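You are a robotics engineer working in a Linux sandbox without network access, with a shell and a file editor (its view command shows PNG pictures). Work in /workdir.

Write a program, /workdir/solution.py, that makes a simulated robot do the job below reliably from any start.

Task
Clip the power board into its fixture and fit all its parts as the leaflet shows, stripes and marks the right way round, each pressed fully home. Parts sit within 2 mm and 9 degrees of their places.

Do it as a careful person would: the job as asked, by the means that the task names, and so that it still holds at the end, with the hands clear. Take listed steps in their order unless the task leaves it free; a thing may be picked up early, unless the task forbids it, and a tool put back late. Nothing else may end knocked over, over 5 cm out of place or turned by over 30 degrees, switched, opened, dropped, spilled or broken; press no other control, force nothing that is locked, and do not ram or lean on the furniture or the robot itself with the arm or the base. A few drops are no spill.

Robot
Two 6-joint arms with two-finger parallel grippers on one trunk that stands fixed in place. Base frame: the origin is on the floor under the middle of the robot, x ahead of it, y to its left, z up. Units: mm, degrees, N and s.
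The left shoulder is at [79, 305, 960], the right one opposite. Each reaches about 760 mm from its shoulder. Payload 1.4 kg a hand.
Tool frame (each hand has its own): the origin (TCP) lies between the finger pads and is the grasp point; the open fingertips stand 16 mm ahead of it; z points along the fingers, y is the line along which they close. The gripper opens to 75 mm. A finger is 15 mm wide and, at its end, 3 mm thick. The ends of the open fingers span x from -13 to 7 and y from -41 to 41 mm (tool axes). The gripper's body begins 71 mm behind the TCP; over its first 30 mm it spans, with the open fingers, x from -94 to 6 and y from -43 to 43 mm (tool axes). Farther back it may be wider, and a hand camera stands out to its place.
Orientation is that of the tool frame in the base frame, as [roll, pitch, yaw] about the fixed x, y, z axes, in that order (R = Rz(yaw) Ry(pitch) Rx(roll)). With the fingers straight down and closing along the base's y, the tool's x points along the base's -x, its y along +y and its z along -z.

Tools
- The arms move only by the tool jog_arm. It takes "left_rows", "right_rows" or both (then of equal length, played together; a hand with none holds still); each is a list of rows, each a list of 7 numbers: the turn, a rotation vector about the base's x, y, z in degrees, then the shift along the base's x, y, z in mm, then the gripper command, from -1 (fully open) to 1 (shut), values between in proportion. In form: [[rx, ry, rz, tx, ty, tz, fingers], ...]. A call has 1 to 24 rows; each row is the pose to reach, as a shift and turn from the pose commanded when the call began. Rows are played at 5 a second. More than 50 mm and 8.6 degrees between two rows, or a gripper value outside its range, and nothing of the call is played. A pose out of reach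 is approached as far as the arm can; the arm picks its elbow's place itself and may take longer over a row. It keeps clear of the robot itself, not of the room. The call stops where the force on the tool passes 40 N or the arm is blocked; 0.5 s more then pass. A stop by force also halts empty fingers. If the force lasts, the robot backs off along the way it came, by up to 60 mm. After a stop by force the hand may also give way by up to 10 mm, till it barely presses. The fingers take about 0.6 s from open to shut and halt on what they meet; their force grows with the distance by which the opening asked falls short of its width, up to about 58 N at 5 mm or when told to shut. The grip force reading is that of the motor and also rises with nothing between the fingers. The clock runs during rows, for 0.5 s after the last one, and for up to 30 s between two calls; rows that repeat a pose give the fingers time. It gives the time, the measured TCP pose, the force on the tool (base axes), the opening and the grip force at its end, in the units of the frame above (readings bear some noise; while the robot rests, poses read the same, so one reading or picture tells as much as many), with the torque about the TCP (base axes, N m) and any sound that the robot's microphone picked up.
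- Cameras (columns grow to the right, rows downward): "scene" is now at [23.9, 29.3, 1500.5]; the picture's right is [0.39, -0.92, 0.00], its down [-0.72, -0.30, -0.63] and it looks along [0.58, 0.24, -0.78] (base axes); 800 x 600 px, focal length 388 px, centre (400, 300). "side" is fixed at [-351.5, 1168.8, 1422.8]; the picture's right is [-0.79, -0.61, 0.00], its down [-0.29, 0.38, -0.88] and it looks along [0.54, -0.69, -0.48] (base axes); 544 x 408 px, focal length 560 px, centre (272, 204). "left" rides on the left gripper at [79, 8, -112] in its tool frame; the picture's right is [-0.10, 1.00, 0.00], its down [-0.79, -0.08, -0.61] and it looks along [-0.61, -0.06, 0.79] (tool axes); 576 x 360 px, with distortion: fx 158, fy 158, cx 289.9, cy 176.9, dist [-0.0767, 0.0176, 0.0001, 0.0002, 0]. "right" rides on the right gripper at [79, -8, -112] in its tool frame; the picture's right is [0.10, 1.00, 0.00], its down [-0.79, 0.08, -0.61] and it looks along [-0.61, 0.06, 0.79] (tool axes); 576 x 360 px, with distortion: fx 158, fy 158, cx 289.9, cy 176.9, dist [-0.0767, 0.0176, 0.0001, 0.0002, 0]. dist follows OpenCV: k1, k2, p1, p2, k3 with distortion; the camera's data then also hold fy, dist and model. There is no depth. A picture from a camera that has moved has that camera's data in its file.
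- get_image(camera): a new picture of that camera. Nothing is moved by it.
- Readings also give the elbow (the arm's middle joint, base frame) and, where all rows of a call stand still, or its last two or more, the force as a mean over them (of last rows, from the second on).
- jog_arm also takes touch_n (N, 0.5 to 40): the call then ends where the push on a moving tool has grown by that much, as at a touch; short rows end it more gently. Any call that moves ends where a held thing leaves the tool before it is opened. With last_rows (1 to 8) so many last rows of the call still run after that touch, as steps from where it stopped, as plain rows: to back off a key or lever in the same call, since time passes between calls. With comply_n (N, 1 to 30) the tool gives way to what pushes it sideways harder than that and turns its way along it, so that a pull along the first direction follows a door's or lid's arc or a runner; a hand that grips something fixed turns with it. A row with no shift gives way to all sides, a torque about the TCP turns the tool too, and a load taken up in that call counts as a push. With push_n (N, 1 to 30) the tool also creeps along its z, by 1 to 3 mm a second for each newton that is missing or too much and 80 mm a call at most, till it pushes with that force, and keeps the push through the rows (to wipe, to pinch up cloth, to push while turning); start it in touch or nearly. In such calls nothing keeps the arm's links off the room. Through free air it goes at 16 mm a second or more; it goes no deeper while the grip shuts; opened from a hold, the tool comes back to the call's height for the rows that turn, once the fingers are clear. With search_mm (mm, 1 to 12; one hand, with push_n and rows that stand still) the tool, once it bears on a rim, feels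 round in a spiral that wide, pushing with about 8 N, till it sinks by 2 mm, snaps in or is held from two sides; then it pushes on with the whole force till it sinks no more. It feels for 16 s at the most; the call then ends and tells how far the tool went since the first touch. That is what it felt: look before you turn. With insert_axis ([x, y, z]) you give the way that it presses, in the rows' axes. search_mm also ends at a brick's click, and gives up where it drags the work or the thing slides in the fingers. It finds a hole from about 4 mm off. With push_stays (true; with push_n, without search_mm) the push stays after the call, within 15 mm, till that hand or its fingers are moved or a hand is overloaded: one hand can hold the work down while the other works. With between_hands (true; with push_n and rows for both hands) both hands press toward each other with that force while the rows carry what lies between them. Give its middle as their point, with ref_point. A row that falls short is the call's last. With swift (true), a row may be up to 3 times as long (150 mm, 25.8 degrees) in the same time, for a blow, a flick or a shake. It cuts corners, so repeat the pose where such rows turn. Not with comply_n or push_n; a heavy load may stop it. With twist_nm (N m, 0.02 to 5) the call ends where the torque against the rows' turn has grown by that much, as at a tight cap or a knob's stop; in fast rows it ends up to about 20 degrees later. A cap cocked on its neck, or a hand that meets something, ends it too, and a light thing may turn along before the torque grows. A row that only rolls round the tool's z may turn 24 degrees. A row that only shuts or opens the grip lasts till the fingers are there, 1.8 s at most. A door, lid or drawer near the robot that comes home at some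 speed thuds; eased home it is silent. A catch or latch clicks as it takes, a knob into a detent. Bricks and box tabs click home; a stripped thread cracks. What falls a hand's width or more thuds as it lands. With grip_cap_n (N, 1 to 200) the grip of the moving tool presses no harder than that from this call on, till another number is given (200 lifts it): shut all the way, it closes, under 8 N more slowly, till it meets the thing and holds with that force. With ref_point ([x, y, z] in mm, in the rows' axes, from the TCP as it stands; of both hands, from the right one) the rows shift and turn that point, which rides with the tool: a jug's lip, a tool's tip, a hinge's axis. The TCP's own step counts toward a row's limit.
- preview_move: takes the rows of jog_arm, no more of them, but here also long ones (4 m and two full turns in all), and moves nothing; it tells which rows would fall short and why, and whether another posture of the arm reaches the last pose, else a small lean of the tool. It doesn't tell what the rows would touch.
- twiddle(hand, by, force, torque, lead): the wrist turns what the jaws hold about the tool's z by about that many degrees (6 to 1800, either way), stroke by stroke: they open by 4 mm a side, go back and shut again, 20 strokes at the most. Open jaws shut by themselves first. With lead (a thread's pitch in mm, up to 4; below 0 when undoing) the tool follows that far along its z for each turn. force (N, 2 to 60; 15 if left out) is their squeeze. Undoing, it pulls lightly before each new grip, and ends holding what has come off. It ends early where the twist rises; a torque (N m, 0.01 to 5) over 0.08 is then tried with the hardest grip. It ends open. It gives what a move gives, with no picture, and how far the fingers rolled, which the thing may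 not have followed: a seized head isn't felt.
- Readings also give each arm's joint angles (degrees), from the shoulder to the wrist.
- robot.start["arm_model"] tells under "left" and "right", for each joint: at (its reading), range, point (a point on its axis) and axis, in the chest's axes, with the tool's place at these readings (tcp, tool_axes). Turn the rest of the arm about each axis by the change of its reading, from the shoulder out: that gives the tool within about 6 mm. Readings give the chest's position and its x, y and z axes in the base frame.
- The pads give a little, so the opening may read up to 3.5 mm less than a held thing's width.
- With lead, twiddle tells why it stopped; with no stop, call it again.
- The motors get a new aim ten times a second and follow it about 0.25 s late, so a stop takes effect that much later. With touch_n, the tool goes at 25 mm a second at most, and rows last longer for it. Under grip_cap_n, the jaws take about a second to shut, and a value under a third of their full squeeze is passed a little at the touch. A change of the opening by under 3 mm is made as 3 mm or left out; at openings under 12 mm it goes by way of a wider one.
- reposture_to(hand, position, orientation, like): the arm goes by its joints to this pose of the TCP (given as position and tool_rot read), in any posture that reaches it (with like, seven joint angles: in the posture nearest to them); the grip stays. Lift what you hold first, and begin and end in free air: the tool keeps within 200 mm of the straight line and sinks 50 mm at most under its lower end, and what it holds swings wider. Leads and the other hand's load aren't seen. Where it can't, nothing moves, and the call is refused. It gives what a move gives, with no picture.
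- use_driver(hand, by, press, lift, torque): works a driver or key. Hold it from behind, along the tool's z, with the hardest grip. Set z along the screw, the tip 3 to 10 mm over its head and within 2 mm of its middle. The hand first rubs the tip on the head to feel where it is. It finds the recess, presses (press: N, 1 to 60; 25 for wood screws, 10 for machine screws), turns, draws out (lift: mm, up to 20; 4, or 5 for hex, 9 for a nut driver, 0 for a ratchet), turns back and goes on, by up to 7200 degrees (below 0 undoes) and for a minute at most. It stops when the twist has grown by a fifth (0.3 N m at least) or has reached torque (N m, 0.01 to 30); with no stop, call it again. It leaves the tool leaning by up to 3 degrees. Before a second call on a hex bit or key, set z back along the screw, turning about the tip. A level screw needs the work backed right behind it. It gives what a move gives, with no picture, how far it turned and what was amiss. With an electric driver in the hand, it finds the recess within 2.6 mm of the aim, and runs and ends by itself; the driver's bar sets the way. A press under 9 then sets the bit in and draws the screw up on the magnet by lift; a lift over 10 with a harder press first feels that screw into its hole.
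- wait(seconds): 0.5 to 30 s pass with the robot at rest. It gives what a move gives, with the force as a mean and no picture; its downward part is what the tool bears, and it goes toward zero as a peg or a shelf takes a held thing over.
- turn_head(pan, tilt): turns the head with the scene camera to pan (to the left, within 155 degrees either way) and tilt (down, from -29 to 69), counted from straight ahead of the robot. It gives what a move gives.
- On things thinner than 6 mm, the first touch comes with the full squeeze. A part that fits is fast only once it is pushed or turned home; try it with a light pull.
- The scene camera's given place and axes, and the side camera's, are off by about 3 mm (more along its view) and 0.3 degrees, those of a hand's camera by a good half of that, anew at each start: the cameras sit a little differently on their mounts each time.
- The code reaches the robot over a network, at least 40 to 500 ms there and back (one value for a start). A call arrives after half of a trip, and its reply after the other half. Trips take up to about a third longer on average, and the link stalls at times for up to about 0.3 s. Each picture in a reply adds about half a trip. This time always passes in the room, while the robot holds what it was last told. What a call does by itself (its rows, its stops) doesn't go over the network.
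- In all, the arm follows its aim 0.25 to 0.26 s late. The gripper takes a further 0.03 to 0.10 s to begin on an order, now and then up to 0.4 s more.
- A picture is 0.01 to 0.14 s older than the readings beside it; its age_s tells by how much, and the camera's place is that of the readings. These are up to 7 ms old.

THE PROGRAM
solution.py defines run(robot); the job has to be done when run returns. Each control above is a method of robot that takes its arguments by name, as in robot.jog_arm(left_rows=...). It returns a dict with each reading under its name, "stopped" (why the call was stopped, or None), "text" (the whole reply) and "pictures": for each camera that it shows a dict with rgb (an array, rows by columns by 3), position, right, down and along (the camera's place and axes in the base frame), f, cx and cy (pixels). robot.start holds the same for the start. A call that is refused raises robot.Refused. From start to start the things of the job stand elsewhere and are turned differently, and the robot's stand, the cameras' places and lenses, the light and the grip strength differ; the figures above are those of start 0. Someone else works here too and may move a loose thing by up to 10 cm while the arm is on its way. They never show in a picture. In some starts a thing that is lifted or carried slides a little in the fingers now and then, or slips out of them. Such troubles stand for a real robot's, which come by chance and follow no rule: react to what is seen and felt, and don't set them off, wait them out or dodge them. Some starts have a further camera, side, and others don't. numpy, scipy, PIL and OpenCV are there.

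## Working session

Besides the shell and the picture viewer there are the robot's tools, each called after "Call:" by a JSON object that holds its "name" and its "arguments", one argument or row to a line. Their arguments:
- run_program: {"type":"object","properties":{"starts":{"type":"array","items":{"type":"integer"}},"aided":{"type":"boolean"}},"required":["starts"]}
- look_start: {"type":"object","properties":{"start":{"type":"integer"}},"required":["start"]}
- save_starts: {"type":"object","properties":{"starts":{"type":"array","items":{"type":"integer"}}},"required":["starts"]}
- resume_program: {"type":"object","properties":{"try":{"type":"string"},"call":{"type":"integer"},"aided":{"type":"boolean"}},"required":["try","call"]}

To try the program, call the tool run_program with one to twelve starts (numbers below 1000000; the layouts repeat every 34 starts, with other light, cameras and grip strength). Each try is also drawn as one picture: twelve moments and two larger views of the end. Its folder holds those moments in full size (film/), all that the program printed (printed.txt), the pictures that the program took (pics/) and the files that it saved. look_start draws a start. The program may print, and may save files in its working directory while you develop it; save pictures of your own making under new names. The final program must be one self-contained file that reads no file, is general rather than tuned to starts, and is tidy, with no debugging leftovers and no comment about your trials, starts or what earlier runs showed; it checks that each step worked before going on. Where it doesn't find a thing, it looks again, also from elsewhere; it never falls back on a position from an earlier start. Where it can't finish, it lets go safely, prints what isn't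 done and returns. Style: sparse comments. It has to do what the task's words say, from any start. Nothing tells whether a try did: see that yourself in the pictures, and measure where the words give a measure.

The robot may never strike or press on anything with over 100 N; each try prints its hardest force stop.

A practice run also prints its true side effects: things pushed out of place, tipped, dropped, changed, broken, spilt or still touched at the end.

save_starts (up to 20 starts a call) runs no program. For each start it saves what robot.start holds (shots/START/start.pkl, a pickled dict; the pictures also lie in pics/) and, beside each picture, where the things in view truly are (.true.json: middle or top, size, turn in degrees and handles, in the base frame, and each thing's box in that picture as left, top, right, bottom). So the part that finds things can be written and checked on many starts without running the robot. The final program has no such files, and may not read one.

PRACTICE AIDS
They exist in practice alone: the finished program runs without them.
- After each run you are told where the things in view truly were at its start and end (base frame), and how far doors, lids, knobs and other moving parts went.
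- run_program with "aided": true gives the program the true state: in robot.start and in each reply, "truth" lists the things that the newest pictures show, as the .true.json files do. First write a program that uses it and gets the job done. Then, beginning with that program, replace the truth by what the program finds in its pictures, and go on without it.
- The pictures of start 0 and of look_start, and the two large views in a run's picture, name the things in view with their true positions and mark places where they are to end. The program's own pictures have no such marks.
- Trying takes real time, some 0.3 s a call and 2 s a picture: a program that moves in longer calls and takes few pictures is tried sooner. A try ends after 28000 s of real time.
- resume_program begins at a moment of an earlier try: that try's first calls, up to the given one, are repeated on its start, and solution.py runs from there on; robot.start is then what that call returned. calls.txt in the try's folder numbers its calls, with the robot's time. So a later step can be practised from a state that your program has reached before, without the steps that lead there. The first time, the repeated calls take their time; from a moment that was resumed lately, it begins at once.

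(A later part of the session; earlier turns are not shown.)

```bash
cd /workdir && ls && wc src/*.py
```

```text
__pycache__
bad.pkl
build.py
cal.pkl
cr.py
crop.py
dbg.py
dev.py
ds.py
e1.py
ed.py
ev.log
ev.pkl
ev.py
evs.py
exp.py
fits.py
geo.py
kin.py
last.sh
lg.py
lib.py
mont.py
o1.txt
o2.txt
off.py
ortho.py
ov.py
pics
rot.py
runs
shots
sm.py
solution.py
src
start0
sv.py
t1.py
t10.py
t11.py
t12.py
t13.py
t14.py
t15.py
t16.py
t17.py
t18.py
t19.py
t2.py
t20.py
t21.py
t22.py
t23.py
t24.py
t25.py
t26.py
t27.py
t28.py
t3.py
t30.py
t31.py
t32.py
t33.py
t34.py
t4.py
t40.py
t41.py
t42.py
t43.py
t44.py
t45.py
t46.py
t47.py
t48.py
t49.py
t5.py
t50.py
t51.py
t52.py
t53.py
t54.py
t6.py
t60.py
t7.py
t8.py
t9.py
tab.py
tn.py
tune.py
v
vz.py
vz2.py
   195   1065   7040 src/a_geometry.py
   429   2991  20223 src/b_models.py
   427   2920  22272 src/c_vision.py
   273   1310  11832 src/d_robot.py
   123    751   5628 src/e_grasps.py
   289   1969  16351 src/f_cell.py
   308   1957  17613 src/g_find.py
   142    970   8292 src/h_plan.py
   342   1862  15835 src/i_work.py
   258   1266  11879 src/j_job.py
  2786  17061 136965 total
```

```bash
cd /workdir && cat src/d_robot.py
```

```text
# ---------------------------------------------------------------- the robot and what it knows

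class Trouble(Exception):
    """A step did not go as it should."""


class Belief:
    """The joint uncertainty of the arms' errors and the things' poses."""

    def __init__(self):
        self.cov, self.spans = np.zeros((0, 0)), {}

    def reset(self, owner, cov):
        if owner not in self.spans:
            self.spans[owner] = slice(len(self.cov), len(self.cov) + len(cov))
            self.cov = np.pad(self.cov, (0, len(cov)))
        span = self.spans[owner]
        self.cov[span], self.cov[:, span] = 0, 0
        self.cov[span, span] = cov

    def of(self, owner):
        return self.cov[self.spans[owner], self.spans[owner]]

    def blur(self, owner, cov, first=0, keep=1.0):
        span = slice(self.spans[owner].start + first, self.spans[owner].start + first + len(cov))
        self.cov[span] *= keep
        self.cov[:, span] *= keep
        self.cov[span, span] += cov

    def effect(self, owner, J, first=0):
        H, start = np.zeros((6, len(self.cov))), self.spans[owner].start + first
        H[:, start:start + J.shape[1]] = J
        return H

    def update(self, H, before, after, change):
        K = self.cov @ H.T @ np.linalg.inv(before)
        self.cov -= K @ (before - after) @ K.T
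        self.cov = (self.cov + self.cov.T) / 2
        for owner, span in self.spans.items():
            owner.correct(K[span] @ change)


class Thing:
    """Something to be moved; its pose T is given in the tool frame while an arm holds it."""

    def __init__(self, belief, name, kind, T, cov):
        self.belief, self.name, self.kind, self.model = belief, name, kind, kind.model
        self.width, self.slides, self.rivals, self.eyes, self.slot = 0, 0, [], [], None
        self.put(T, cov)

    def put(self, T, cov, holder=None):
        self.T, self.holder, self.gauged = T, holder, None
        self.belief.reset(self, cov)

    def correct(self, change):
        self.T = self.T @ twist(change)

    @property
    def world(self):
        return self.holder.tool @ self.T if self.holder else self.T

    @property
    def middle(self):
        return apply(self.world, self.model.middle)

    @property
    def grasp(self):
        return Grasps(inv(self.T)[None], np.array([self.width]), np.zeros(1))

    def doubt(self, shift, turn):
        """A spread about the middle, along the axes of the world or of the tool that holds it."""
        return spread(shift, turn, pose(self.T[:3, :3].T, self.model.middle))

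    @property
    def doubtful(self):
        return any(score > -40 for _, score in self.rivals)

    def suspect(self, flips, score):
        """Takes further ways in which the part may be turned into account."""
        for F in flips:
            known = np.array([np.eye(4)] + [way for way, _ in self.rivals])
            if angle(F @ self.kind.alike[:, None], known).min() > 20:
                self.rivals.append((F, score))

    def unsettle(self):
        """Allows for a round part having rolled."""
        for S in self.kind.spins(30):
            self.suspect([S], -angle(S, np.eye(4)) / 6)

    def effect(self):
        H = self.belief.effect(self, np.eye(6))
        return H + adjoint(inv(self.T)) @ self.holder.effect() if self.holder else H


TIP = np.array([0.0, 0.0, 12.0])
MIDDLE = pose(None, (450, 0, 760))
WOBBLE = spread(1.3, 0.35, pose(None, (-20, 0, -60)))


class Arm:
    """One arm. Its errors are those of its stand, its joints' zeros, the posture at hand and its camera's seat."""

    def __init__(self, rig, hand):
        self.rig, self.hand, self.belief = rig, hand, rig.belief
        self.errors, self.droop, self.lag = np.zeros(24), rad([0, -0.1, -0.12, 0, 0, 0]), np.zeros(6)
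        self.order, self.q, self.opening, self.strain, self.clamped, self.adrift = None, None, 75.0, np.zeros(6), 0, False
        self.belief.reset(self, block_diag(spread(15, 1), np.diag(rad([2.0] * 6) ** 2), WOBBLE, spread(2.5, 0.25)))

    def read(self, reply, anew):
        self.reading = pose(Rotation.from_euler("xyz", reply[self.hand + "_tool_rot"], degrees=True).as_matrix(),
                            reply[self.hand + "_position"])
        self.force, self.gap = np.array(reply[self.hand + "_force"]), reply[self.hand + "_finger_gap"]
        q = inverse(self.hand, self.reading)
        if self.q is not None:
            moved = np.abs(q - self.q)
            keep = math.exp(-deg(moved.sum()) / 90)
            self.errors[12:18] *= keep
            self.belief.blur(self, (1 - keep ** 2) * WOBBLE, 12, keep)
            pull = np.tanh((inverse(self.hand, self.order) - self.droop - self.strain / STIFFNESS - q) / (0.4 * FRICTION))
            self.lag = np.where(moved > rad(0.6), pull, np.clip(self.lag + (q - self.q) / BACKLASH, -1, 1))
        if anew:
            self.order = self.reading
        self.q, self.bent = q, sag(self.hand, q) - BACKLASH * self.lag - GIVE * self.strain

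    def correct(self, change):
        self.errors += change

    @property
    def stand(self):
        return MIDDLE @ twist(self.errors[:6]) @ inv(MIDDLE)

    def poses(self, q):
        """Where the tool truly is at these readings."""
        return self.stand @ forward(self.hand, q + self.errors[6:12] + self.bent) @ twist(self.errors[12:18])

    def joints(self, T):
        """The readings at which the tool is truly at these poses."""
        q = inverse(self.hand, inv(self.stand) @ T @ inv(twist(self.errors[12:18]))) - self.errors[6:12]
        return q - (sag(self.hand, q) if q.ndim == 1 else self.bent)

    @property
    def tool(self):
        return self.poses(self.q)

    @property
    def tip(self):
        return apply(self.tool, TIP)

    @property
    def eye(self):
        return apply(self.tool, self.seat[:3, 3])

    @property
    def seat(self):
        return mount(self.hand) @ twist(self.errors[18:])

    def effect(self):
        """How the errors move the tool, in its own frame."""
        frames = links(self.hand, self.q + self.errors[6:12])
        ways, points = axes(self.hand, frames)
        back = inv(frames[-1])
        by_joints = adjoint(back) @ np.vstack([np.cross(points, ways).T, ways.T])
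        return self.belief.effect(self, np.hstack([adjoint(back @ MIDDLE), by_joints, np.eye(6)]))

    def play(self, orders, **options):
        """Runs through poses of the robot's own reckoning; tells whether nothing held it up."""
        for k in range(0, len(orders), 24):
            part = orders[k:k + 24]
            rows = [[*deg(rotvec(T[:3, :3] @ self.order[:3, :3].T)).tolist(), *(T[:3, 3] - self.order[:3, 3]).tolist(), self.squeeze]
                    for T in part]
            reply = self.rig.robot.jog_arm(**{self.hand + "_rows": rows}, **options)
            short = "out of reach" in reply["text"]
            if reply["stopped"] or short:
                self.strain, self.adrift = np.zeros(6), True
                self.rig.take(reply, self)
                if short:
                    self.reset()
            else:
                self.order = part[-1]
                self.rig.take(reply)
            if self.gap < self.clamped - 4:
                raise Trouble(f"the {self.hand} hand lost its hold")
            if reply["stopped"] or short:
                return False
        return True

    def follow(self, path, push=0.0, at=None, **options):
        """Runs through joint angles, leading each joint by its friction, and comes to bear down on a point."""
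        most, last, orders = FRICTION + BACKLASH, self.q - BACKLASH * self.lag - GIVE * self.strain, []
        give, before = GIVE + 1 / STIFFNESS, self.strain
        lead = np.clip(inverse(self.hand, self.order) - last - self.droop - give * before, -most, most)
        ways, points = axes(self.hand, links(self.hand, self.q + self.errors[6:12]))
        lever = apply(inv(self.stand), self.tip if at is None else at) - points
        self.strain = np.cross(ways, lever) @ (-push / 1000 * self.stand[2, :3])
        for q, strain in zip(path, np.linspace(before, self.strain, len(path) + 1)[1:]):
            share = np.minimum(np.abs(q - last) / rad(0.08), 1)
            lead, last = lead + share * (most * np.sign(q - last) - lead), q
            orders.append(forward(self.hand, np.clip(q + lead + self.droop + give * strain, *(LIMITS + (0.005, -0.005)).T)))
        return self.play(fill(self.order, orders), **options)

    def glide(self, *goals, step=15, **options):
        """Moves the tool along straight lines."""
        return self.follow([self.joints(T) for T in fill(self.tool, goals, step, step / 3)], **options)

    def settle(self, goal, within=1.0, step=8):
        """Glides to a pose, and makes up for what friction leaves short."""
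        for _ in range(4):
            if not self.glide(goal, step=step):
                raise Trouble(f"the {self.hand} hand was stopped")
            if (miss := norm(self.tip - apply(goal, TIP))) < within:
                return
        if miss > 2.5 + within:
            self.adrift = True
            raise Trouble(f"the {self.hand} hand doesn't get to where it should")

    def bear(self, push, at=None):
        """Goes over to a downward force where the tool stands."""
        return self.follow([self.joints(self.tool)] * int(2 + max(push, 2 * norm(self.strain)) / 4), push, at)

    def reset(self):
        """Makes the robot's order known again, in free air; edges away from the trunk if that is refused."""
        robot, self.adrift = self.rig.robot, False
        for _ in range(4):
            self.order, turn = self.reading, Rotation.from_matrix(self.reading[:3, :3]).as_euler("xyz", degrees=True)
            try:
                return self.rig.take(robot.reposture_to(hand=self.hand, position=self.order[:3, 3].tolist(), orientation=turn.tolist(),
                                                        like=self.rig.reply[self.hand + "_joint angles"]))
            except robot.Refused:
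                away = [15, 0, 8] if berth(self.hand, self.q) < 50 else [0, 10 * SIDE[self.hand], 15]
                self.rig.take(robot.jog_arm(**{self.hand + "_rows": [[0, 0, 0, *away, self.squeeze]]}), self)

    @property
    def squeeze(self):
        return float(np.clip(1 - self.opening / 37.5, -1, 1))

    def grip(self, opening, **options):
        self.opening, self.clamped = opening, 0
        self.play([self.order], **options)


def fill(start, goals, step=49, turn=8.4):
    """Poses along straight lines through the goals, in steps of limited size."""
    poses = []
    for goal in goals:
        d, v = goal[:3, 3] - start[:3, 3], Rotation.from_matrix(goal[:3, :3] @ start[:3, :3].T).as_rotvec()
        n = math.ceil(max(norm(d) / step, deg(norm(v)) / turn, 1))
        poses += [pose(rotation(v * k / n) @ start[:3, :3], start[:3, 3] + d * k / n) for k in range(1, n + 1)]
        start = goal
    return poses


class Rig:
    """The robot's controls and cameras."""

    def __init__(self, robot):
        self.robot, self.reply, self.belief, self.snapped = robot, robot.start, Belief(), False
        self.arms = {hand: Arm(self, hand) for hand in SIDE}
        self.lenses = {name: Lens(robot.start["pictures"][name]) for name in ("scene", *SIDE)}
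        for arm in self.arms.values():
            arm.read(robot.start, True)

    def take(self, reply, stopped=None):
        self.reply = reply
        self.snapped |= "heard: snap" in reply["text"]
        for arm in self.arms.values():
            arm.read(reply, arm is stopped)

    def picture(self, name):
        data = self.robot.get_image(camera=name)["pictures"][name]
        R = Rotation.from_matrix(np.stack([data["right"], data["down"], data["along"]], 1)).as_matrix()
        return Picture(self.lenses[name], data["rgb"], pose(R, data["position"]))
```

```bash
cd /workdir && cat src/i_work.py src/j_job.py
```

```text
# ---------------------------------------------------------------- handling

def raised(T, height):
    """A tool pose lifted without taking a finger toward what lies between them."""
    return shifted(T, height * unit(UP - T[2, 1] * T[:3, 1]))


def squared(kind, T):
    """How a part comes to sit in the tool frame when the fingers shut on it, and its width there."""
    across = T[1, :3]
    axis = int(np.argmax(np.abs(across)))
    if kind.axis is None or axis == kind.axis:
        normal = np.sign(across[axis]) * np.eye(3)[axis]
    else:
        normal, axis = unit(across * (np.arange(3) != kind.axis)), 1
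    face = next(face for face in (*kind.pinches, *kind.makeshift, kind.ends) if face.across == axis)
    T = turned(T, rotation(np.cross(T[:3, :3] @ normal, (0, 1, 0))), apply(T, face.centre))
    return shifted(T, (0, -apply(T, face.centre)[1], 0)), round(2 * face.half[axis])


class Worker(Planner):
    def look(self, arm, *things, least=0.4):
        view = View(self, arm)
        return all([view.observe(thing, least) for thing in things])

    def examine(self, view, part):
        """Finds a part that may have shifted, and which way round it is."""
        scale = 0.4 if part is self.board else 1
        if not part.holder:
            self.belief.blur(part, part.doubt((1.5, 1.5, 0.1), (0.3, 0.3, 3 * scale)))
        for least in (0.5, 0.6):
            if part.rivals:
                view.weigh(part)
            if view.observe(part, least):
                return True
            self.belief.blur(part, part.doubt((3, 0.3, 3), (1, 9 * scale, 1)) if part.holder else part.doubt((6, 6, 0.5), (2, 2, 10 * scale)))
        return False

    def check(self, part):
        """Looks at a loose part from new sides till it is clear how it lies."""
        arm, misses = self.nearer(part.middle), 0
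        self.make_way(arm, part.middle)
        for _ in range(3):
            if not self.face(arm, part):
                return
            view, before = View(self, arm), part.T
            if self.examine(view, part):
                if not part.doubtful and angle(before, part.T) < 12:
                    return
            elif part is self.board or not self.refind(view, part):
                misses += 1
                if misses > 1:
                    self.forget(part)

    def refind(self, view, part):
        found = self.classify(view.picture(part), part.middle, [part.name])
        for score, name, guesses in found:
            if name == part.name and score > 0.6 * found[0][0]:
                self.recognise(view, part, guesses)
                return True
        return False

    def meet(self, part, options, distance):
        """Brings a held part and the other hand together; gives the option that this came to."""
        giver, taker = part.holder, self.other(part.holder)
        for A, option in self.meetings(part, options, distance) if len(options) else []:
            goal = giver.joints(A)
            if self.route(giver, goal) is None or apart(giver.hand, goal, taker.q) < 25:
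                self.park(taker)
            now, giver.q = giver.q, goal
            clear = self.route(taker, taker.joints(back(part.world @ option.T[0], distance))) is not None
            giver.q = now
            if clear:
                self.travel(giver, goal)
                self.travel(taker, back(part.world @ option.T[0], distance), min(option.width[0] + 15, 75) if distance else None)
                return option

    def gauge(self, part):
        """Shows a held part to the other hand's camera, to learn how it sits in the fingers."""
        arm, helper = part.holder, self.other(part.holder)
        self.belief.blur(part, part.doubt((1.5, 0.1, 1.5), (0.3, 4, 0.3)) + spread(0, 5 * (np.arange(3) == part.kind.axis)))
        for k in range(4):
            if not self.meet(part, self.showings(part), 0):
                self.park(helper)
                continue
            views, before = [View(self, helper), View(self, arm)], part.T
            for view in views:
                view.take_bearings()
            seen = all([self.examine(view, part) for view in views])
            part.gauged = views[1].in_hand(part, part.T).T
            if seen and angle(before, part.T) < 8 and norm(before[:3, 3] - part.T[:3, 3]) < 4 and (k > 1 or not part.doubtful):
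                return
        if part.gauged is None:
            part.gauged = View(self, arm).in_hand(part, part.T).T

    def unmoved(self, part, view):
        """Whether a part still sits in the fingers as it was gauged."""
        now, then = view.in_hand(part, part.gauged), view.in_hand(part, part.gauged, 0.04)
        a, b = (view.picture().project(apply(view.arm.tool @ T, part.model.hull)) for T in (now.T, part.gauged))
        moved = self.slid(norm(a - b, axis=1).mean()) > 1.8 + 0.7 * part.slides and now.gain > then.gain + 15
        if moved or max(now.match, then.match) < 0.3 - 0.15 * part.slides:
            part.gauged, part.slides = None, part.slides + 1
        return part.gauged is not None

    def slid(self, x):
        return x

    def seize(self, arm, part):
        arm.grip(0)
        T, width = squared(part.kind, inv(arm.tool) @ part.world)
        if not width - 4.5 - PIN * (abs(T[1, 2]) > 0.9) < arm.gap < width + 3:
            arm.grip(min(width + 14, 75))
            return False
        giver, opening = part.holder, part.width + 12
        part.put(T, spread((1.2, 0.3, 1.2), (0.7, 3, 0.7), pose(T[:3, :3].T, apply(inv(T), TIP))), arm)
        part.width, arm.clamped = width, arm.gap
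        if giver:
            giver.grip(opening)
        return True

    def release(self, part, spare=12, rise=40):
        arm = part.holder
        part.put(part.world, spread(1, 20 / norm(part.model.box.half) + 0.5, pose(None, part.model.middle)))
        arm.grip(part.width + spare)
        arm.glide(raised(arm.tool, 12), raised(arm.tool, rise), step=10)

    def pick(self, arm, part, grasp):
        G, twist = grasp.T[0], 1 - np.abs(grasp.T[0, :3, 1]).max() if part.kind.axis is None else 0
        self.make_way(arm, part.middle)
        self.travel(arm, raised(part.T @ G, 30), min(grasp.width[0] + 15 + 80 * twist, 75))
        before = part.T
        seen = self.examine(View(self, arm), part)
        if not seen or norm(apply(before, part.model.middle) - part.middle) > 12 or angle(before, part.T) > 20:
            self.check(part)
            return False
        arm.settle(raised(part.T @ G, 10), 2, 10)
        self.look(arm, part)
        arm.settle(part.T @ G, 1.2, 5)
        held, level = self.seize(arm, part), arm.tip[2]
        arm.glide(raised(arm.tool, 10), shifted(arm.tool, 35 * UP), step=10)
        if not held:
            self.forget(part)
        if part is not self.board:
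            part.suspect(part.kind.flips, -50)
            for pull in (14, 20, 26, 32):
                if arm.tip[2] < level + 15:
                    arm.bear(-pull, part.middle)
                    arm.bear(0, part.middle)
        return True

    def forget(self, part):
        if part is self.board:
            self.board = None
        else:
            self.parts.remove(part)
            self.duds.append((part.name, part.middle))
        raise Trouble(f"the {part.name} is not where it was")

    def put_down(self, part, place):
        arm = part.holder
        self.make_way(arm, place[:3, 3])
        self.travel(arm, shifted(place, 25 * UP) @ inv(part.T))
        arm.glide(*[shifted(place, z * UP) @ inv(part.T) for z in (6, 3, 0, -2, -3.5)], step=8)
        self.release(part)
        part.put(place, part.doubt((5, 5, 1), (4, 4, 8)))
        part.unsettle()
        self.examine(View(self, arm), part)
        self.check(part)

    def hand_over(self, part, options):
        """Passes a part to the other hand; tells whether there is a way to."""
        giver, taker = part.holder, self.other(part.holder)
        grasp = self.meet(part, options, 55)
        if not grasp:
            return False
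        view = View(self, giver)
        view.take_bearings()
        if not self.unmoved(part, view):
            return True
        for distance in (25, 8, 0):
            view = View(self, taker)
            view.take_bearings()
            if not view.observe(part, 0.4) and distance > 20:
                part.gauged = None
                return True
            taker.settle(back(part.world @ grasp.T[0], distance), 1 + distance / 15, 5 + distance / 4)
        free = giver if self.seize(taker, part) else taker
        free.glide(back(free.tool, 15), back(free.tool, 55), step=10)
        if free is taker:
            raise Trouble(f"the {taker.hand} hand got no hold of the {part.name}")
        return True

    def feel_in(self, part, base, seat, proud, look, sway, probe=3):
        """Dabs a part at its seat on a base, in a widening spiral, till it sinks from standing proud of it.

        The first dab goes wide by probe, to learn the level at which the part stands."""
        arm, bias, levels, level = part.holder, np.zeros(2), [], proud

        def at(x, y, z, turn=0.0):
            return base.T @ seat @ pose(rz(rad(turn)), (x, y, level + z)) @ spin @ inv(part.T)

        def offset():
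            return (inv(base.T @ seat) @ part.world)[:3, 3]

        spin = part.kind.alike[np.argmin(angle(base.T @ seat @ part.kind.alike, part.world))]
        for k in range(-bool(probe), 24):
            n = k % 8 + 3 * (k // 8) * (k % 8 > 1)
            if not levels or k in (8, 16):
                arm.glide(at(*offset()[:2], 5), at(0, 0, 5), step=8)
                look()
            spot = (0.5 * max(n - 1, 0) ** 0.5 * np.array([math.cos(2.4 * k), math.sin(2.4 * k)]) if k >= 0 else (probe, 0)) - bias
            turn = sway * (k % 3 - 1) * np.clip(k // 3, 0, 3) / 2
            arm.glide(at(*offset()[:2], 3.5), *[at(*spot, z, turn) for z in (4, 2.5, 1, -0.5, -2, -3) + (-4,) * (k < 0)])
            landed = offset()
            bias += (landed[:2] - spot - bias) / (min(len(levels), 4) + 1.5)
            self.dabbed(part, k, spot, landed, turn)
            if k >= 0 and landed[2] < level - 1.2:
                arm.glide(*[at(*landed[:2], z - proud, turn) for z in (0, -1.5, -2.5)])
                self.dabbed(part, k, spot, offset(), turn)
                if offset()[2] < level - max(0.6 * proud, 2):
                    return True
            levels.append(landed[2])
            level = np.clip(np.percentile(levels, 75), proud - probe, proud + probe)
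        arm.glide(at(*offset()[:2], 5), at(0, 0, 35), step=10)
        return False

    def dabbed(self, *a):
        pass

    def press(self, arm, point):
        """Bears down firmly, short of the force at which the robot would back off."""
        for push in (16, 26, 31, 34, 36):
            if not arm.bear(push, point) or norm(arm.force) > 35:
                break
        self.pressed(arm, push)
        arm.bear(0, point)
        self.pressed(arm, 0)

    def pressed(self, *a):
        pass

    def fast(self, arm):
        """Whether what a hand holds stays put under a light pull."""
        start = arm.tool
        arm.glide(*[shifted(start, z * UP) for z in (2, 4, 6, 7)])
        return self.pulled((arm.tool - start)[2, 3]) < 4.5

    def pulled(self, x):
        return x

    def lay_on(self, part, entry):
        """Sets the fuse down on its clips, again and again till it is midway between the holder's ends."""
        arm, bias = part.holder, np.zeros(2)
        for k in range(14):
            if k % 5 == 0:
                arm.settle(self.board.T @ shifted(entry, 7 * UP) @ inv(part.T))
                self.look(arm, self.board)
            arm.glide(*[self.board.T @ shifted(entry, (*-bias, z)) @ inv(part.T) for z in (5, 5, 3.5, 2, 0.5, -1, -2)])
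            landed = (inv(self.board.T) @ part.world - entry)[:3, 3]
            bias += landed[:2] / (min(k, 3) + 1.3)
            self.dabbed(part, k, -bias, landed, 0)
            if (np.abs(landed[:2]) < np.array([0.3, 1]) + 0.04 * k).all():
                return True
        arm.glide(shifted(arm.tool, 35 * UP), step=10)
        return False

    def snap_in(self, arm, part, slot, R):
        """Presses the fuse through its clips with the fingertips, if it lies right on them."""
        view, entry = View(self, arm), self.board.T @ slot.entry
        view.observe(self.board)
        part.put(entry, spread((2, 1, 2), 3))
        seen, off = view.observe(part, 0.4), (inv(entry) @ part.T)[:3, 3]
        self.dabbed(part, 99, off, off, seen)
        if seen and (np.abs(off) > (1.2, 2.5, 9)).any():
            return False
        point = apply(self.board.T, slot.entry[:3, 3]) - 3 * UP
        touch = pose(R, point - R @ (0.75, 0, 21))
        arm.opening = 10
        arm.settle(shifted(touch, 9 * UP), 0.8)
        arm.glide(*[shifted(touch, z * UP) for z in (7, 5, 3, 1, -1)])
        self.press(arm, point)
        arm.glide(shifted(arm.tool, 15 * UP), step=10)
        arm.opening = 44
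        arm.glide(shifted(arm.tool, 25 * UP), step=10)
        return True

    def push_home(self, part, slot):
        """Finds the holes, and presses the part in till it holds."""
        arm = part.holder
        for last in (part.name in ("header", "choke"), True):
            if not self.feel_in(part, self.board, slot.seat, PIN, partial(self.look, arm, self.board), 8 if part.kind.axis == 2 else 2):
                return False
            self.rig.snapped = False
            self.press(arm, part.middle)
            if self.rig.snapped or last:
                return True
            if self.fast(arm):
                self.press(arm, part.middle)
                return True

    def insert(self, part, slot):
        """Fits the part that a hand holds; tells whether it got to try."""
        arm = part.holder
        seat = slot.entry @ part.kind.alike[self.fitting(arm, part, self.board.T @ slot.entry, part.grasp)[1][0]]
        goal = self.board.T @ seat
        self.make_way(arm, goal[:3, 3])
        high = next(h for h in (14, 24, 34, 44, 54) if h > 50 or self.room(arm, (shifted(goal, h * UP) @ inv(part.T))[None], True)[0] > 8)
        self.travel(arm, shifted(goal, high * UP) @ inv(part.T))
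        view = View(self, arm)
        view.observe(self.board)
        if not self.unmoved(part, view):
            return False
        arm.settle(shifted(self.board.T @ seat, high * UP) @ inv(part.T), 1.5)
        if not (self.lay_on(part, seat) if part.name == "fuse" else self.push_home(part, slot)):
            part.gauged = None
            raise Trouble(f"the {part.name} doesn't go in")
        R = arm.tool[:3, :3]
        self.release(part, 6)
        if part.name == "fuse" and not self.snap_in(arm, part, slot, R) or not any(self.sits(part, slot, arm) for k in range(3) if not k or self.face(arm, part)):
            part.put(part.T, part.doubt(3, 6))
            part.suspect(part.kind.flips, -10)
            raise Trouble(f"the {part.name} doesn't sit right")
        part.slot, part.rivals = slot, []
        part.put(self.board.T @ slot.seat, part.doubt(0.3, 0.5))
        return True

    def sits(self, part, slot, arm):
        """Whether a camera sees a part down in its seat, level and the right way round."""
        view = View(self, arm)
        view.observe(self.board)
        seat = self.board.T @ slot.seat
        part.put(seat, part.doubt((0.5, 0.5, 3), (3, 3, 1)))
        part.eyes.append(apply(inv(seat), arm.eye))
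        right, wrong = (fit(view.picture(part), part.model, seat @ pose(rz(a)), spread(0.7, 1), (0.7, 0, 0)).gain for a in (0, math.pi))
        self.turned_round(right, wrong)
        seen, off = view.observe(part, 0.4), inv(seat) @ part.T
        return seen and abs(off[2, 3]) < 2.2 and off[2, 2] > math.cos(rad(6)) and wrong < right + 40

    def turned_round(self, *a):
        pass


# ---------------------------------------------------------------- the job

class Job(Worker):
    mishap = None

    def resting_places(self, part, rests):
        """Poses in which a part can be left for the time being, and what each costs."""
        if part is self.board:
            places = self.fixture.T @ pose(rz(rad([s * a for s in (-1, 1) for a in range(60, 121, 15)])), (0, 0, 5.8))
            return places, np.zeros(len(places))
        spots = apply(self.fixture.T, [(x, y, 0) for x in range(-340, 341, 20) for y in range(-185, 150, 20)]) * (1, 1, 0) + TABLE * UP
        room = clearance(pose(None, spots), np.array([(0, 0, 4, 0.0)]), self.obstacles(part), 70.0)
        cost = np.where((room > 30) & self.bare(spots), 25 / np.maximum(room, 1) + norm((spots - (390, 0, 0))[:, :2], axis=1) / 250, np.inf)
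        spots, cost = (a[draw(cost, min(25, np.isfinite(cost).sum()))] for a in (spots, cost))
        turns = pose(rz(rad(np.arange(0, 360, 20)))) @ np.array(rests)[:, None]
        places = pose(None, spots)[:, None] @ turns.reshape(-1, 4, 4)
        return places.reshape(-1, 4, 4), np.repeat(cost, places.shape[1])

    def set_aside(self, part, goal):
        """Moves a part to where it can be taken up well for its goal."""
        if not part.holder:
            arm, G = min(((arm, self.rough_picks(arm, part)) for arm in self.arms.values()), key=lambda o: o[1].cost.min(initial=np.inf))
            if not len(G):
                raise Trouble(f"no hand can get at the {part.name}")
            if not self.pick(arm, part, G[:1]):
                return
            self.examine(View(self, arm), part)
        arm, kind = part.holder, part.kind
        hanging = [aim(0, lean)[2] @ part.T[:3, :3] for lean in (0, 25)]
        for rests in ([rest @ S for rest in kind.steady for S in kind.alike[:24:2]], [part.model.resting(-up) for up in hanging]):
            places, cost = self.resting_places(part, rests)
            for drop in (0, 4, 10):
                ways = Grasps(shifted(places, drop * UP) @ inv(part.T), np.full(len(places), part.width), cost)
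                if len(ways := ways.plus(self.reach(arm, part, ways, np.eye(4)[None], 12, 3 * (not drop))[0]).sample(200)):
                    return self.put_down(part, self.best_place(part, goal, shifted(ways.T @ part.T, -drop * UP))[1])
        raise Trouble(f"there is nowhere to put the {part.name} down")

    def fetch(self, part, goal):
        """Takes a part up by a grasp that leads on to its goal; moves it first where that pays."""
        for limit in (2.2, 3.5, 6, 12):
            cost, arm, grasp = self.first_grasp(part, goal)
            self.planned(part, cost, arm, grasp)
            rest = max(part.kind.steady, key=lambda T: T[2, :3] @ part.T[2, :3])
            if cost > limit and self.best_place(part, goal, self.resting_places(part, [rest])[0])[0] + 1 < cost or cost > limit + 3:
                self.set_aside(part, goal)
            elif self.pick(arm, part, grasp):
                return
        raise Trouble(f"there is no good grasp on the {part.name}")

    def planned(self, *a):
        pass

    def get_bearings(self):
        places = self.survey()
        for arm in self.arms.values():
            self.make_way(arm, self.fixture.T[:3, 3])
            self.calibrate(arm)
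        self.inspect(places)

    def clear_fixture(self):
        for _ in range(12):
            if not self.board:
                self.inspect(self.survey())
            if not self.blocking():
                self.inspect([place for place in self.overlook(self.fixture) if self.in_fixture(place)])
            if not self.blocking():
                return
            part = min(self.blocking(), key=self.hardness)
            if not part.holder:
                self.check(part)
            if part in self.blocking():
                self.set_aside(part, self.fixture.T @ SEAT @ next(s for s in SLOTS if s.kind == part.name).entry)
        raise Trouble("the fixture doesn't get empty")

    def blocking(self):
        return [part for part in self.parts if part.holder or self.in_fixture(part.middle)]

    def hardness(self, part):
        return 0 if part.holder else min(self.picks(arm, part).cost.min(initial=99) for arm in self.arms.values())

    def lay_board(self):
        if not self.board:
            self.clear_fixture()
        board, fixture = self.board, self.fixture
        if not board.holder:
            self.check(board)
            self.fetch(board, fixture.T @ SEAT)
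        arm = board.holder
        self.examine(View(self, arm), board)
        if not np.isfinite(self.fitting(arm, board, fixture.T @ SEAT, board.grasp)[0][0]):
            self.set_aside(board, fixture.T @ SEAT)
            raise Trouble("the board has to be gripped anew")
        self.make_way(arm, fixture.T[:3, 3])
        self.travel(arm, shifted(fixture.T, 28 * UP) @ inv(board.T))

        def look():
            view = View(self, arm)
            view.observe(fixture)
            self.belief.blur(board, board.doubt(1, 1))
            self.examine(view, board)

        look()
        arm.settle(shifted(fixture.T, 22 * UP) @ inv(board.T), 1.5)
        if not self.feel_in(board, fixture, SEAT, 3.5, look, 0.3, probe=0):
            raise Trouble("the board doesn't go into its fixture")
        arm.bear(6, board.middle)
        arm.bear(0, board.middle)
        self.release(board)
        look()
        off = inv(fixture.T @ SEAT) @ board.T
        if norm(off[:2, 3]) > 2 or apply(off, [(x, y, 0) for x in (-100, 100) for y in (-65, 65)])[:, 2].max() > 1.8:
            raise Trouble("the board doesn't lie flat in its fixture")
        self.mounted = True

    def stroke(self, pivot):
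        """The hand and the poses with which a clip is turned on from where it stands."""
        turns, best = np.r_[np.arange(min(self.clips[pivot], 80), 88, 6), 93], (np.inf, None, None)
        W = self.fixture.T @ np.array([wing(pivot, turn) for turn in turns])
        for arm, lean, flip in itertools.product(self.arms.values(), range(0, 51, 5), (1, -1)):
            z = aim(deg(math.atan2(W[0, 1, 3] - 300 * SIDE[arm.hand], W[0, 0, 3] - 60)), lean)[:, 2]
            y = flip * unit(np.cross(z, W[:, :3, 0]))
            x = np.cross(y, z)
            T = pose(np.stack([x, y, 0 * x + z], -1), apply(W, (3, 0, 8.5)) - 16 * z - 0.75 * x)
            n = int(np.argmin(np.r_[np.minimum(slack(arm.hand, arm.joints(T)), slack(arm.hand, arm.joints(shifted(T, 25 * UP)))) > 3, False]))
            cost = lean / 12 + 2.5 * (n < len(T)) * (1 - n / 2 / len(T))
            if n >= min(len(T), 4) and cost < best[0]:
                best = cost, arm, T[:n]
        if best[1] is None:
            raise Trouble("a clip is out of reach")
        return best[1:]

    def read_clip(self, arm, pivot):
        view = View(self, arm)
        view.observe(self.board)
        picture = view.picture()
        found = max((fit(picture, CLIP, self.fixture.T @ wing(pivot, turn), spread(1, (0.3, 0.3, 6)), (0.8, 0, 0)) for turn in range(0, 91, 15)),
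                    key=lambda e: e.gain)
        self.note(view, self.board, found)
        self.clips[pivot] = 45 + np.sign(pivot[0] * pivot[1]) * deg(heading(inv(self.fixture.T @ wing(pivot, 45)) @ found.T))

    def shut_clip(self, pivot):
        for _ in range(4):
            arm, poses = self.stroke(pivot)
            self.make_way(arm, poses[0, :3, 3])
            self.travel(arm, shifted(poses[0], 20 * UP), 17)
            self.look(arm, self.board)
            arm.settle(poses[0], 1.2, 6)
            arm.grip(0)
            arm.glide(*poses[1:], poses[-1], step=24)
            arm.grip(17)
            arm.glide(shifted(arm.tool, 25 * UP), step=10)
            self.read_clip(arm, pivot)
            if self.clips[pivot] > 85:
                return
        raise Trouble("a clip doesn't shut")

    def fit_part(self, slot):
        part = next((part for part in self.parts if part.holder and part.name == slot.kind), None)
        if part is None:
            self.let_go()
            part = self.find(slot.kind)
            self.check(part)
            self.fetch(part, self.board.T @ slot.entry)
        for _ in range(6):
            if part.gauged is None:
                self.gauge(part)
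            goal = self.board.T @ slot.entry
            direct = self.fitting(part.holder, part, goal, part.grasp)[0][0]
            options = self.takings(part, goal) if direct > 2.5 else part.grasp[:0]
            self.planned(part, direct, options.cost.min(initial=np.inf), None)
            if self.hand_over(part, options[options.cost < min(direct, 7)]):
                continue
            if not np.isfinite(direct):
                break
            if self.insert(part, slot):
                return
        self.set_aside(part, goal)
        raise Trouble(f"the {part.name} has to be gripped anew")

    def find(self, name):
        for _ in range(3):
            loose = [part for part in self.parts if part.name == name and not part.slot]
            if loose:
                return min(loose, key=lambda part: norm(part.middle - self.fixture.T[:3, 3]))
            self.take_stock()
        raise Trouble(f"no {name} is to be seen")

    def recover(self):
        """Takes the hands up into free air, and forgets what they have lost."""
        for arm in self.arms.values():
            load = self.held(arm)
            if load and arm.gap < arm.clamped - 4:
                load.put(load.world, spread(30, 20))
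                if load is self.board:
                    self.board = None
                else:
                    self.parts.remove(load)
                arm.grip(30)
            if self.room(arm, arm.tool[None])[0] < 15:
                arm.glide(raised(arm.tool, 40), step=10)

    def let_go(self):
        """Puts down whatever a hand holds."""
        for load in filter(None, map(self.held, self.arms.values())):
            self.set_aside(load, self.goal(load))

    def goal(self, part):
        slots = [slot.entry for slot in SLOTS if slot.kind == part.name and all(other.slot is not slot for other in self.parts)]
        return self.fixture.T @ SEAT @ (slots + [np.eye(4)])[0]

    def attempt(self, step, tries=7):
        """Does a step, and again after a mishap; gives what kept it from being done, if anything."""
        for k in range(tries):
            try:
                if self.mishap:
                    self.recover()
                if k % 3 == 2:
                    self.let_go()
                step()
                self.mishap = None
                break
            except (Trouble, self.rig.robot.Refused) as trouble:
                self.mishap = trouble
                self.troubled(trouble)
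        return self.mishap

    def stand_clear(self):
        self.let_go()
        for arm in sorted(self.arms.values(), key=lambda arm: -arm.tip[2]):
            self.park(arm)

    def troubled(self, trouble):
        pass

    def steps(self):
        yield "find the things", self.get_bearings
        yield "empty the fixture", self.clear_fixture
        yield "lay the board in", self.lay_board
        for pivot in PIVOTS:
            yield "shut a clip", partial(self.shut_clip, pivot)
        yield "look round", self.take_stock
        for slot in SLOTS:
            yield f"fit the {slot.kind}", partial(self.fit_part, slot)
        yield "take the hands clear", self.stand_clear


def run(robot):
    job = Job(robot)
    steps = list(job.steps())
    for k, (name, step) in enumerate(steps):
        if mishap := job.attempt(step):
            print(f"Not done: {name} ({mishap}).")
            if not job.mounted or min(job.clips.values()) < 60 and name != "shut a clip":
                print("Not begun:", ", ".join(later for later, _ in steps[k + 1:-1]))
                job.attempt(job.stand_clear)
                return
```

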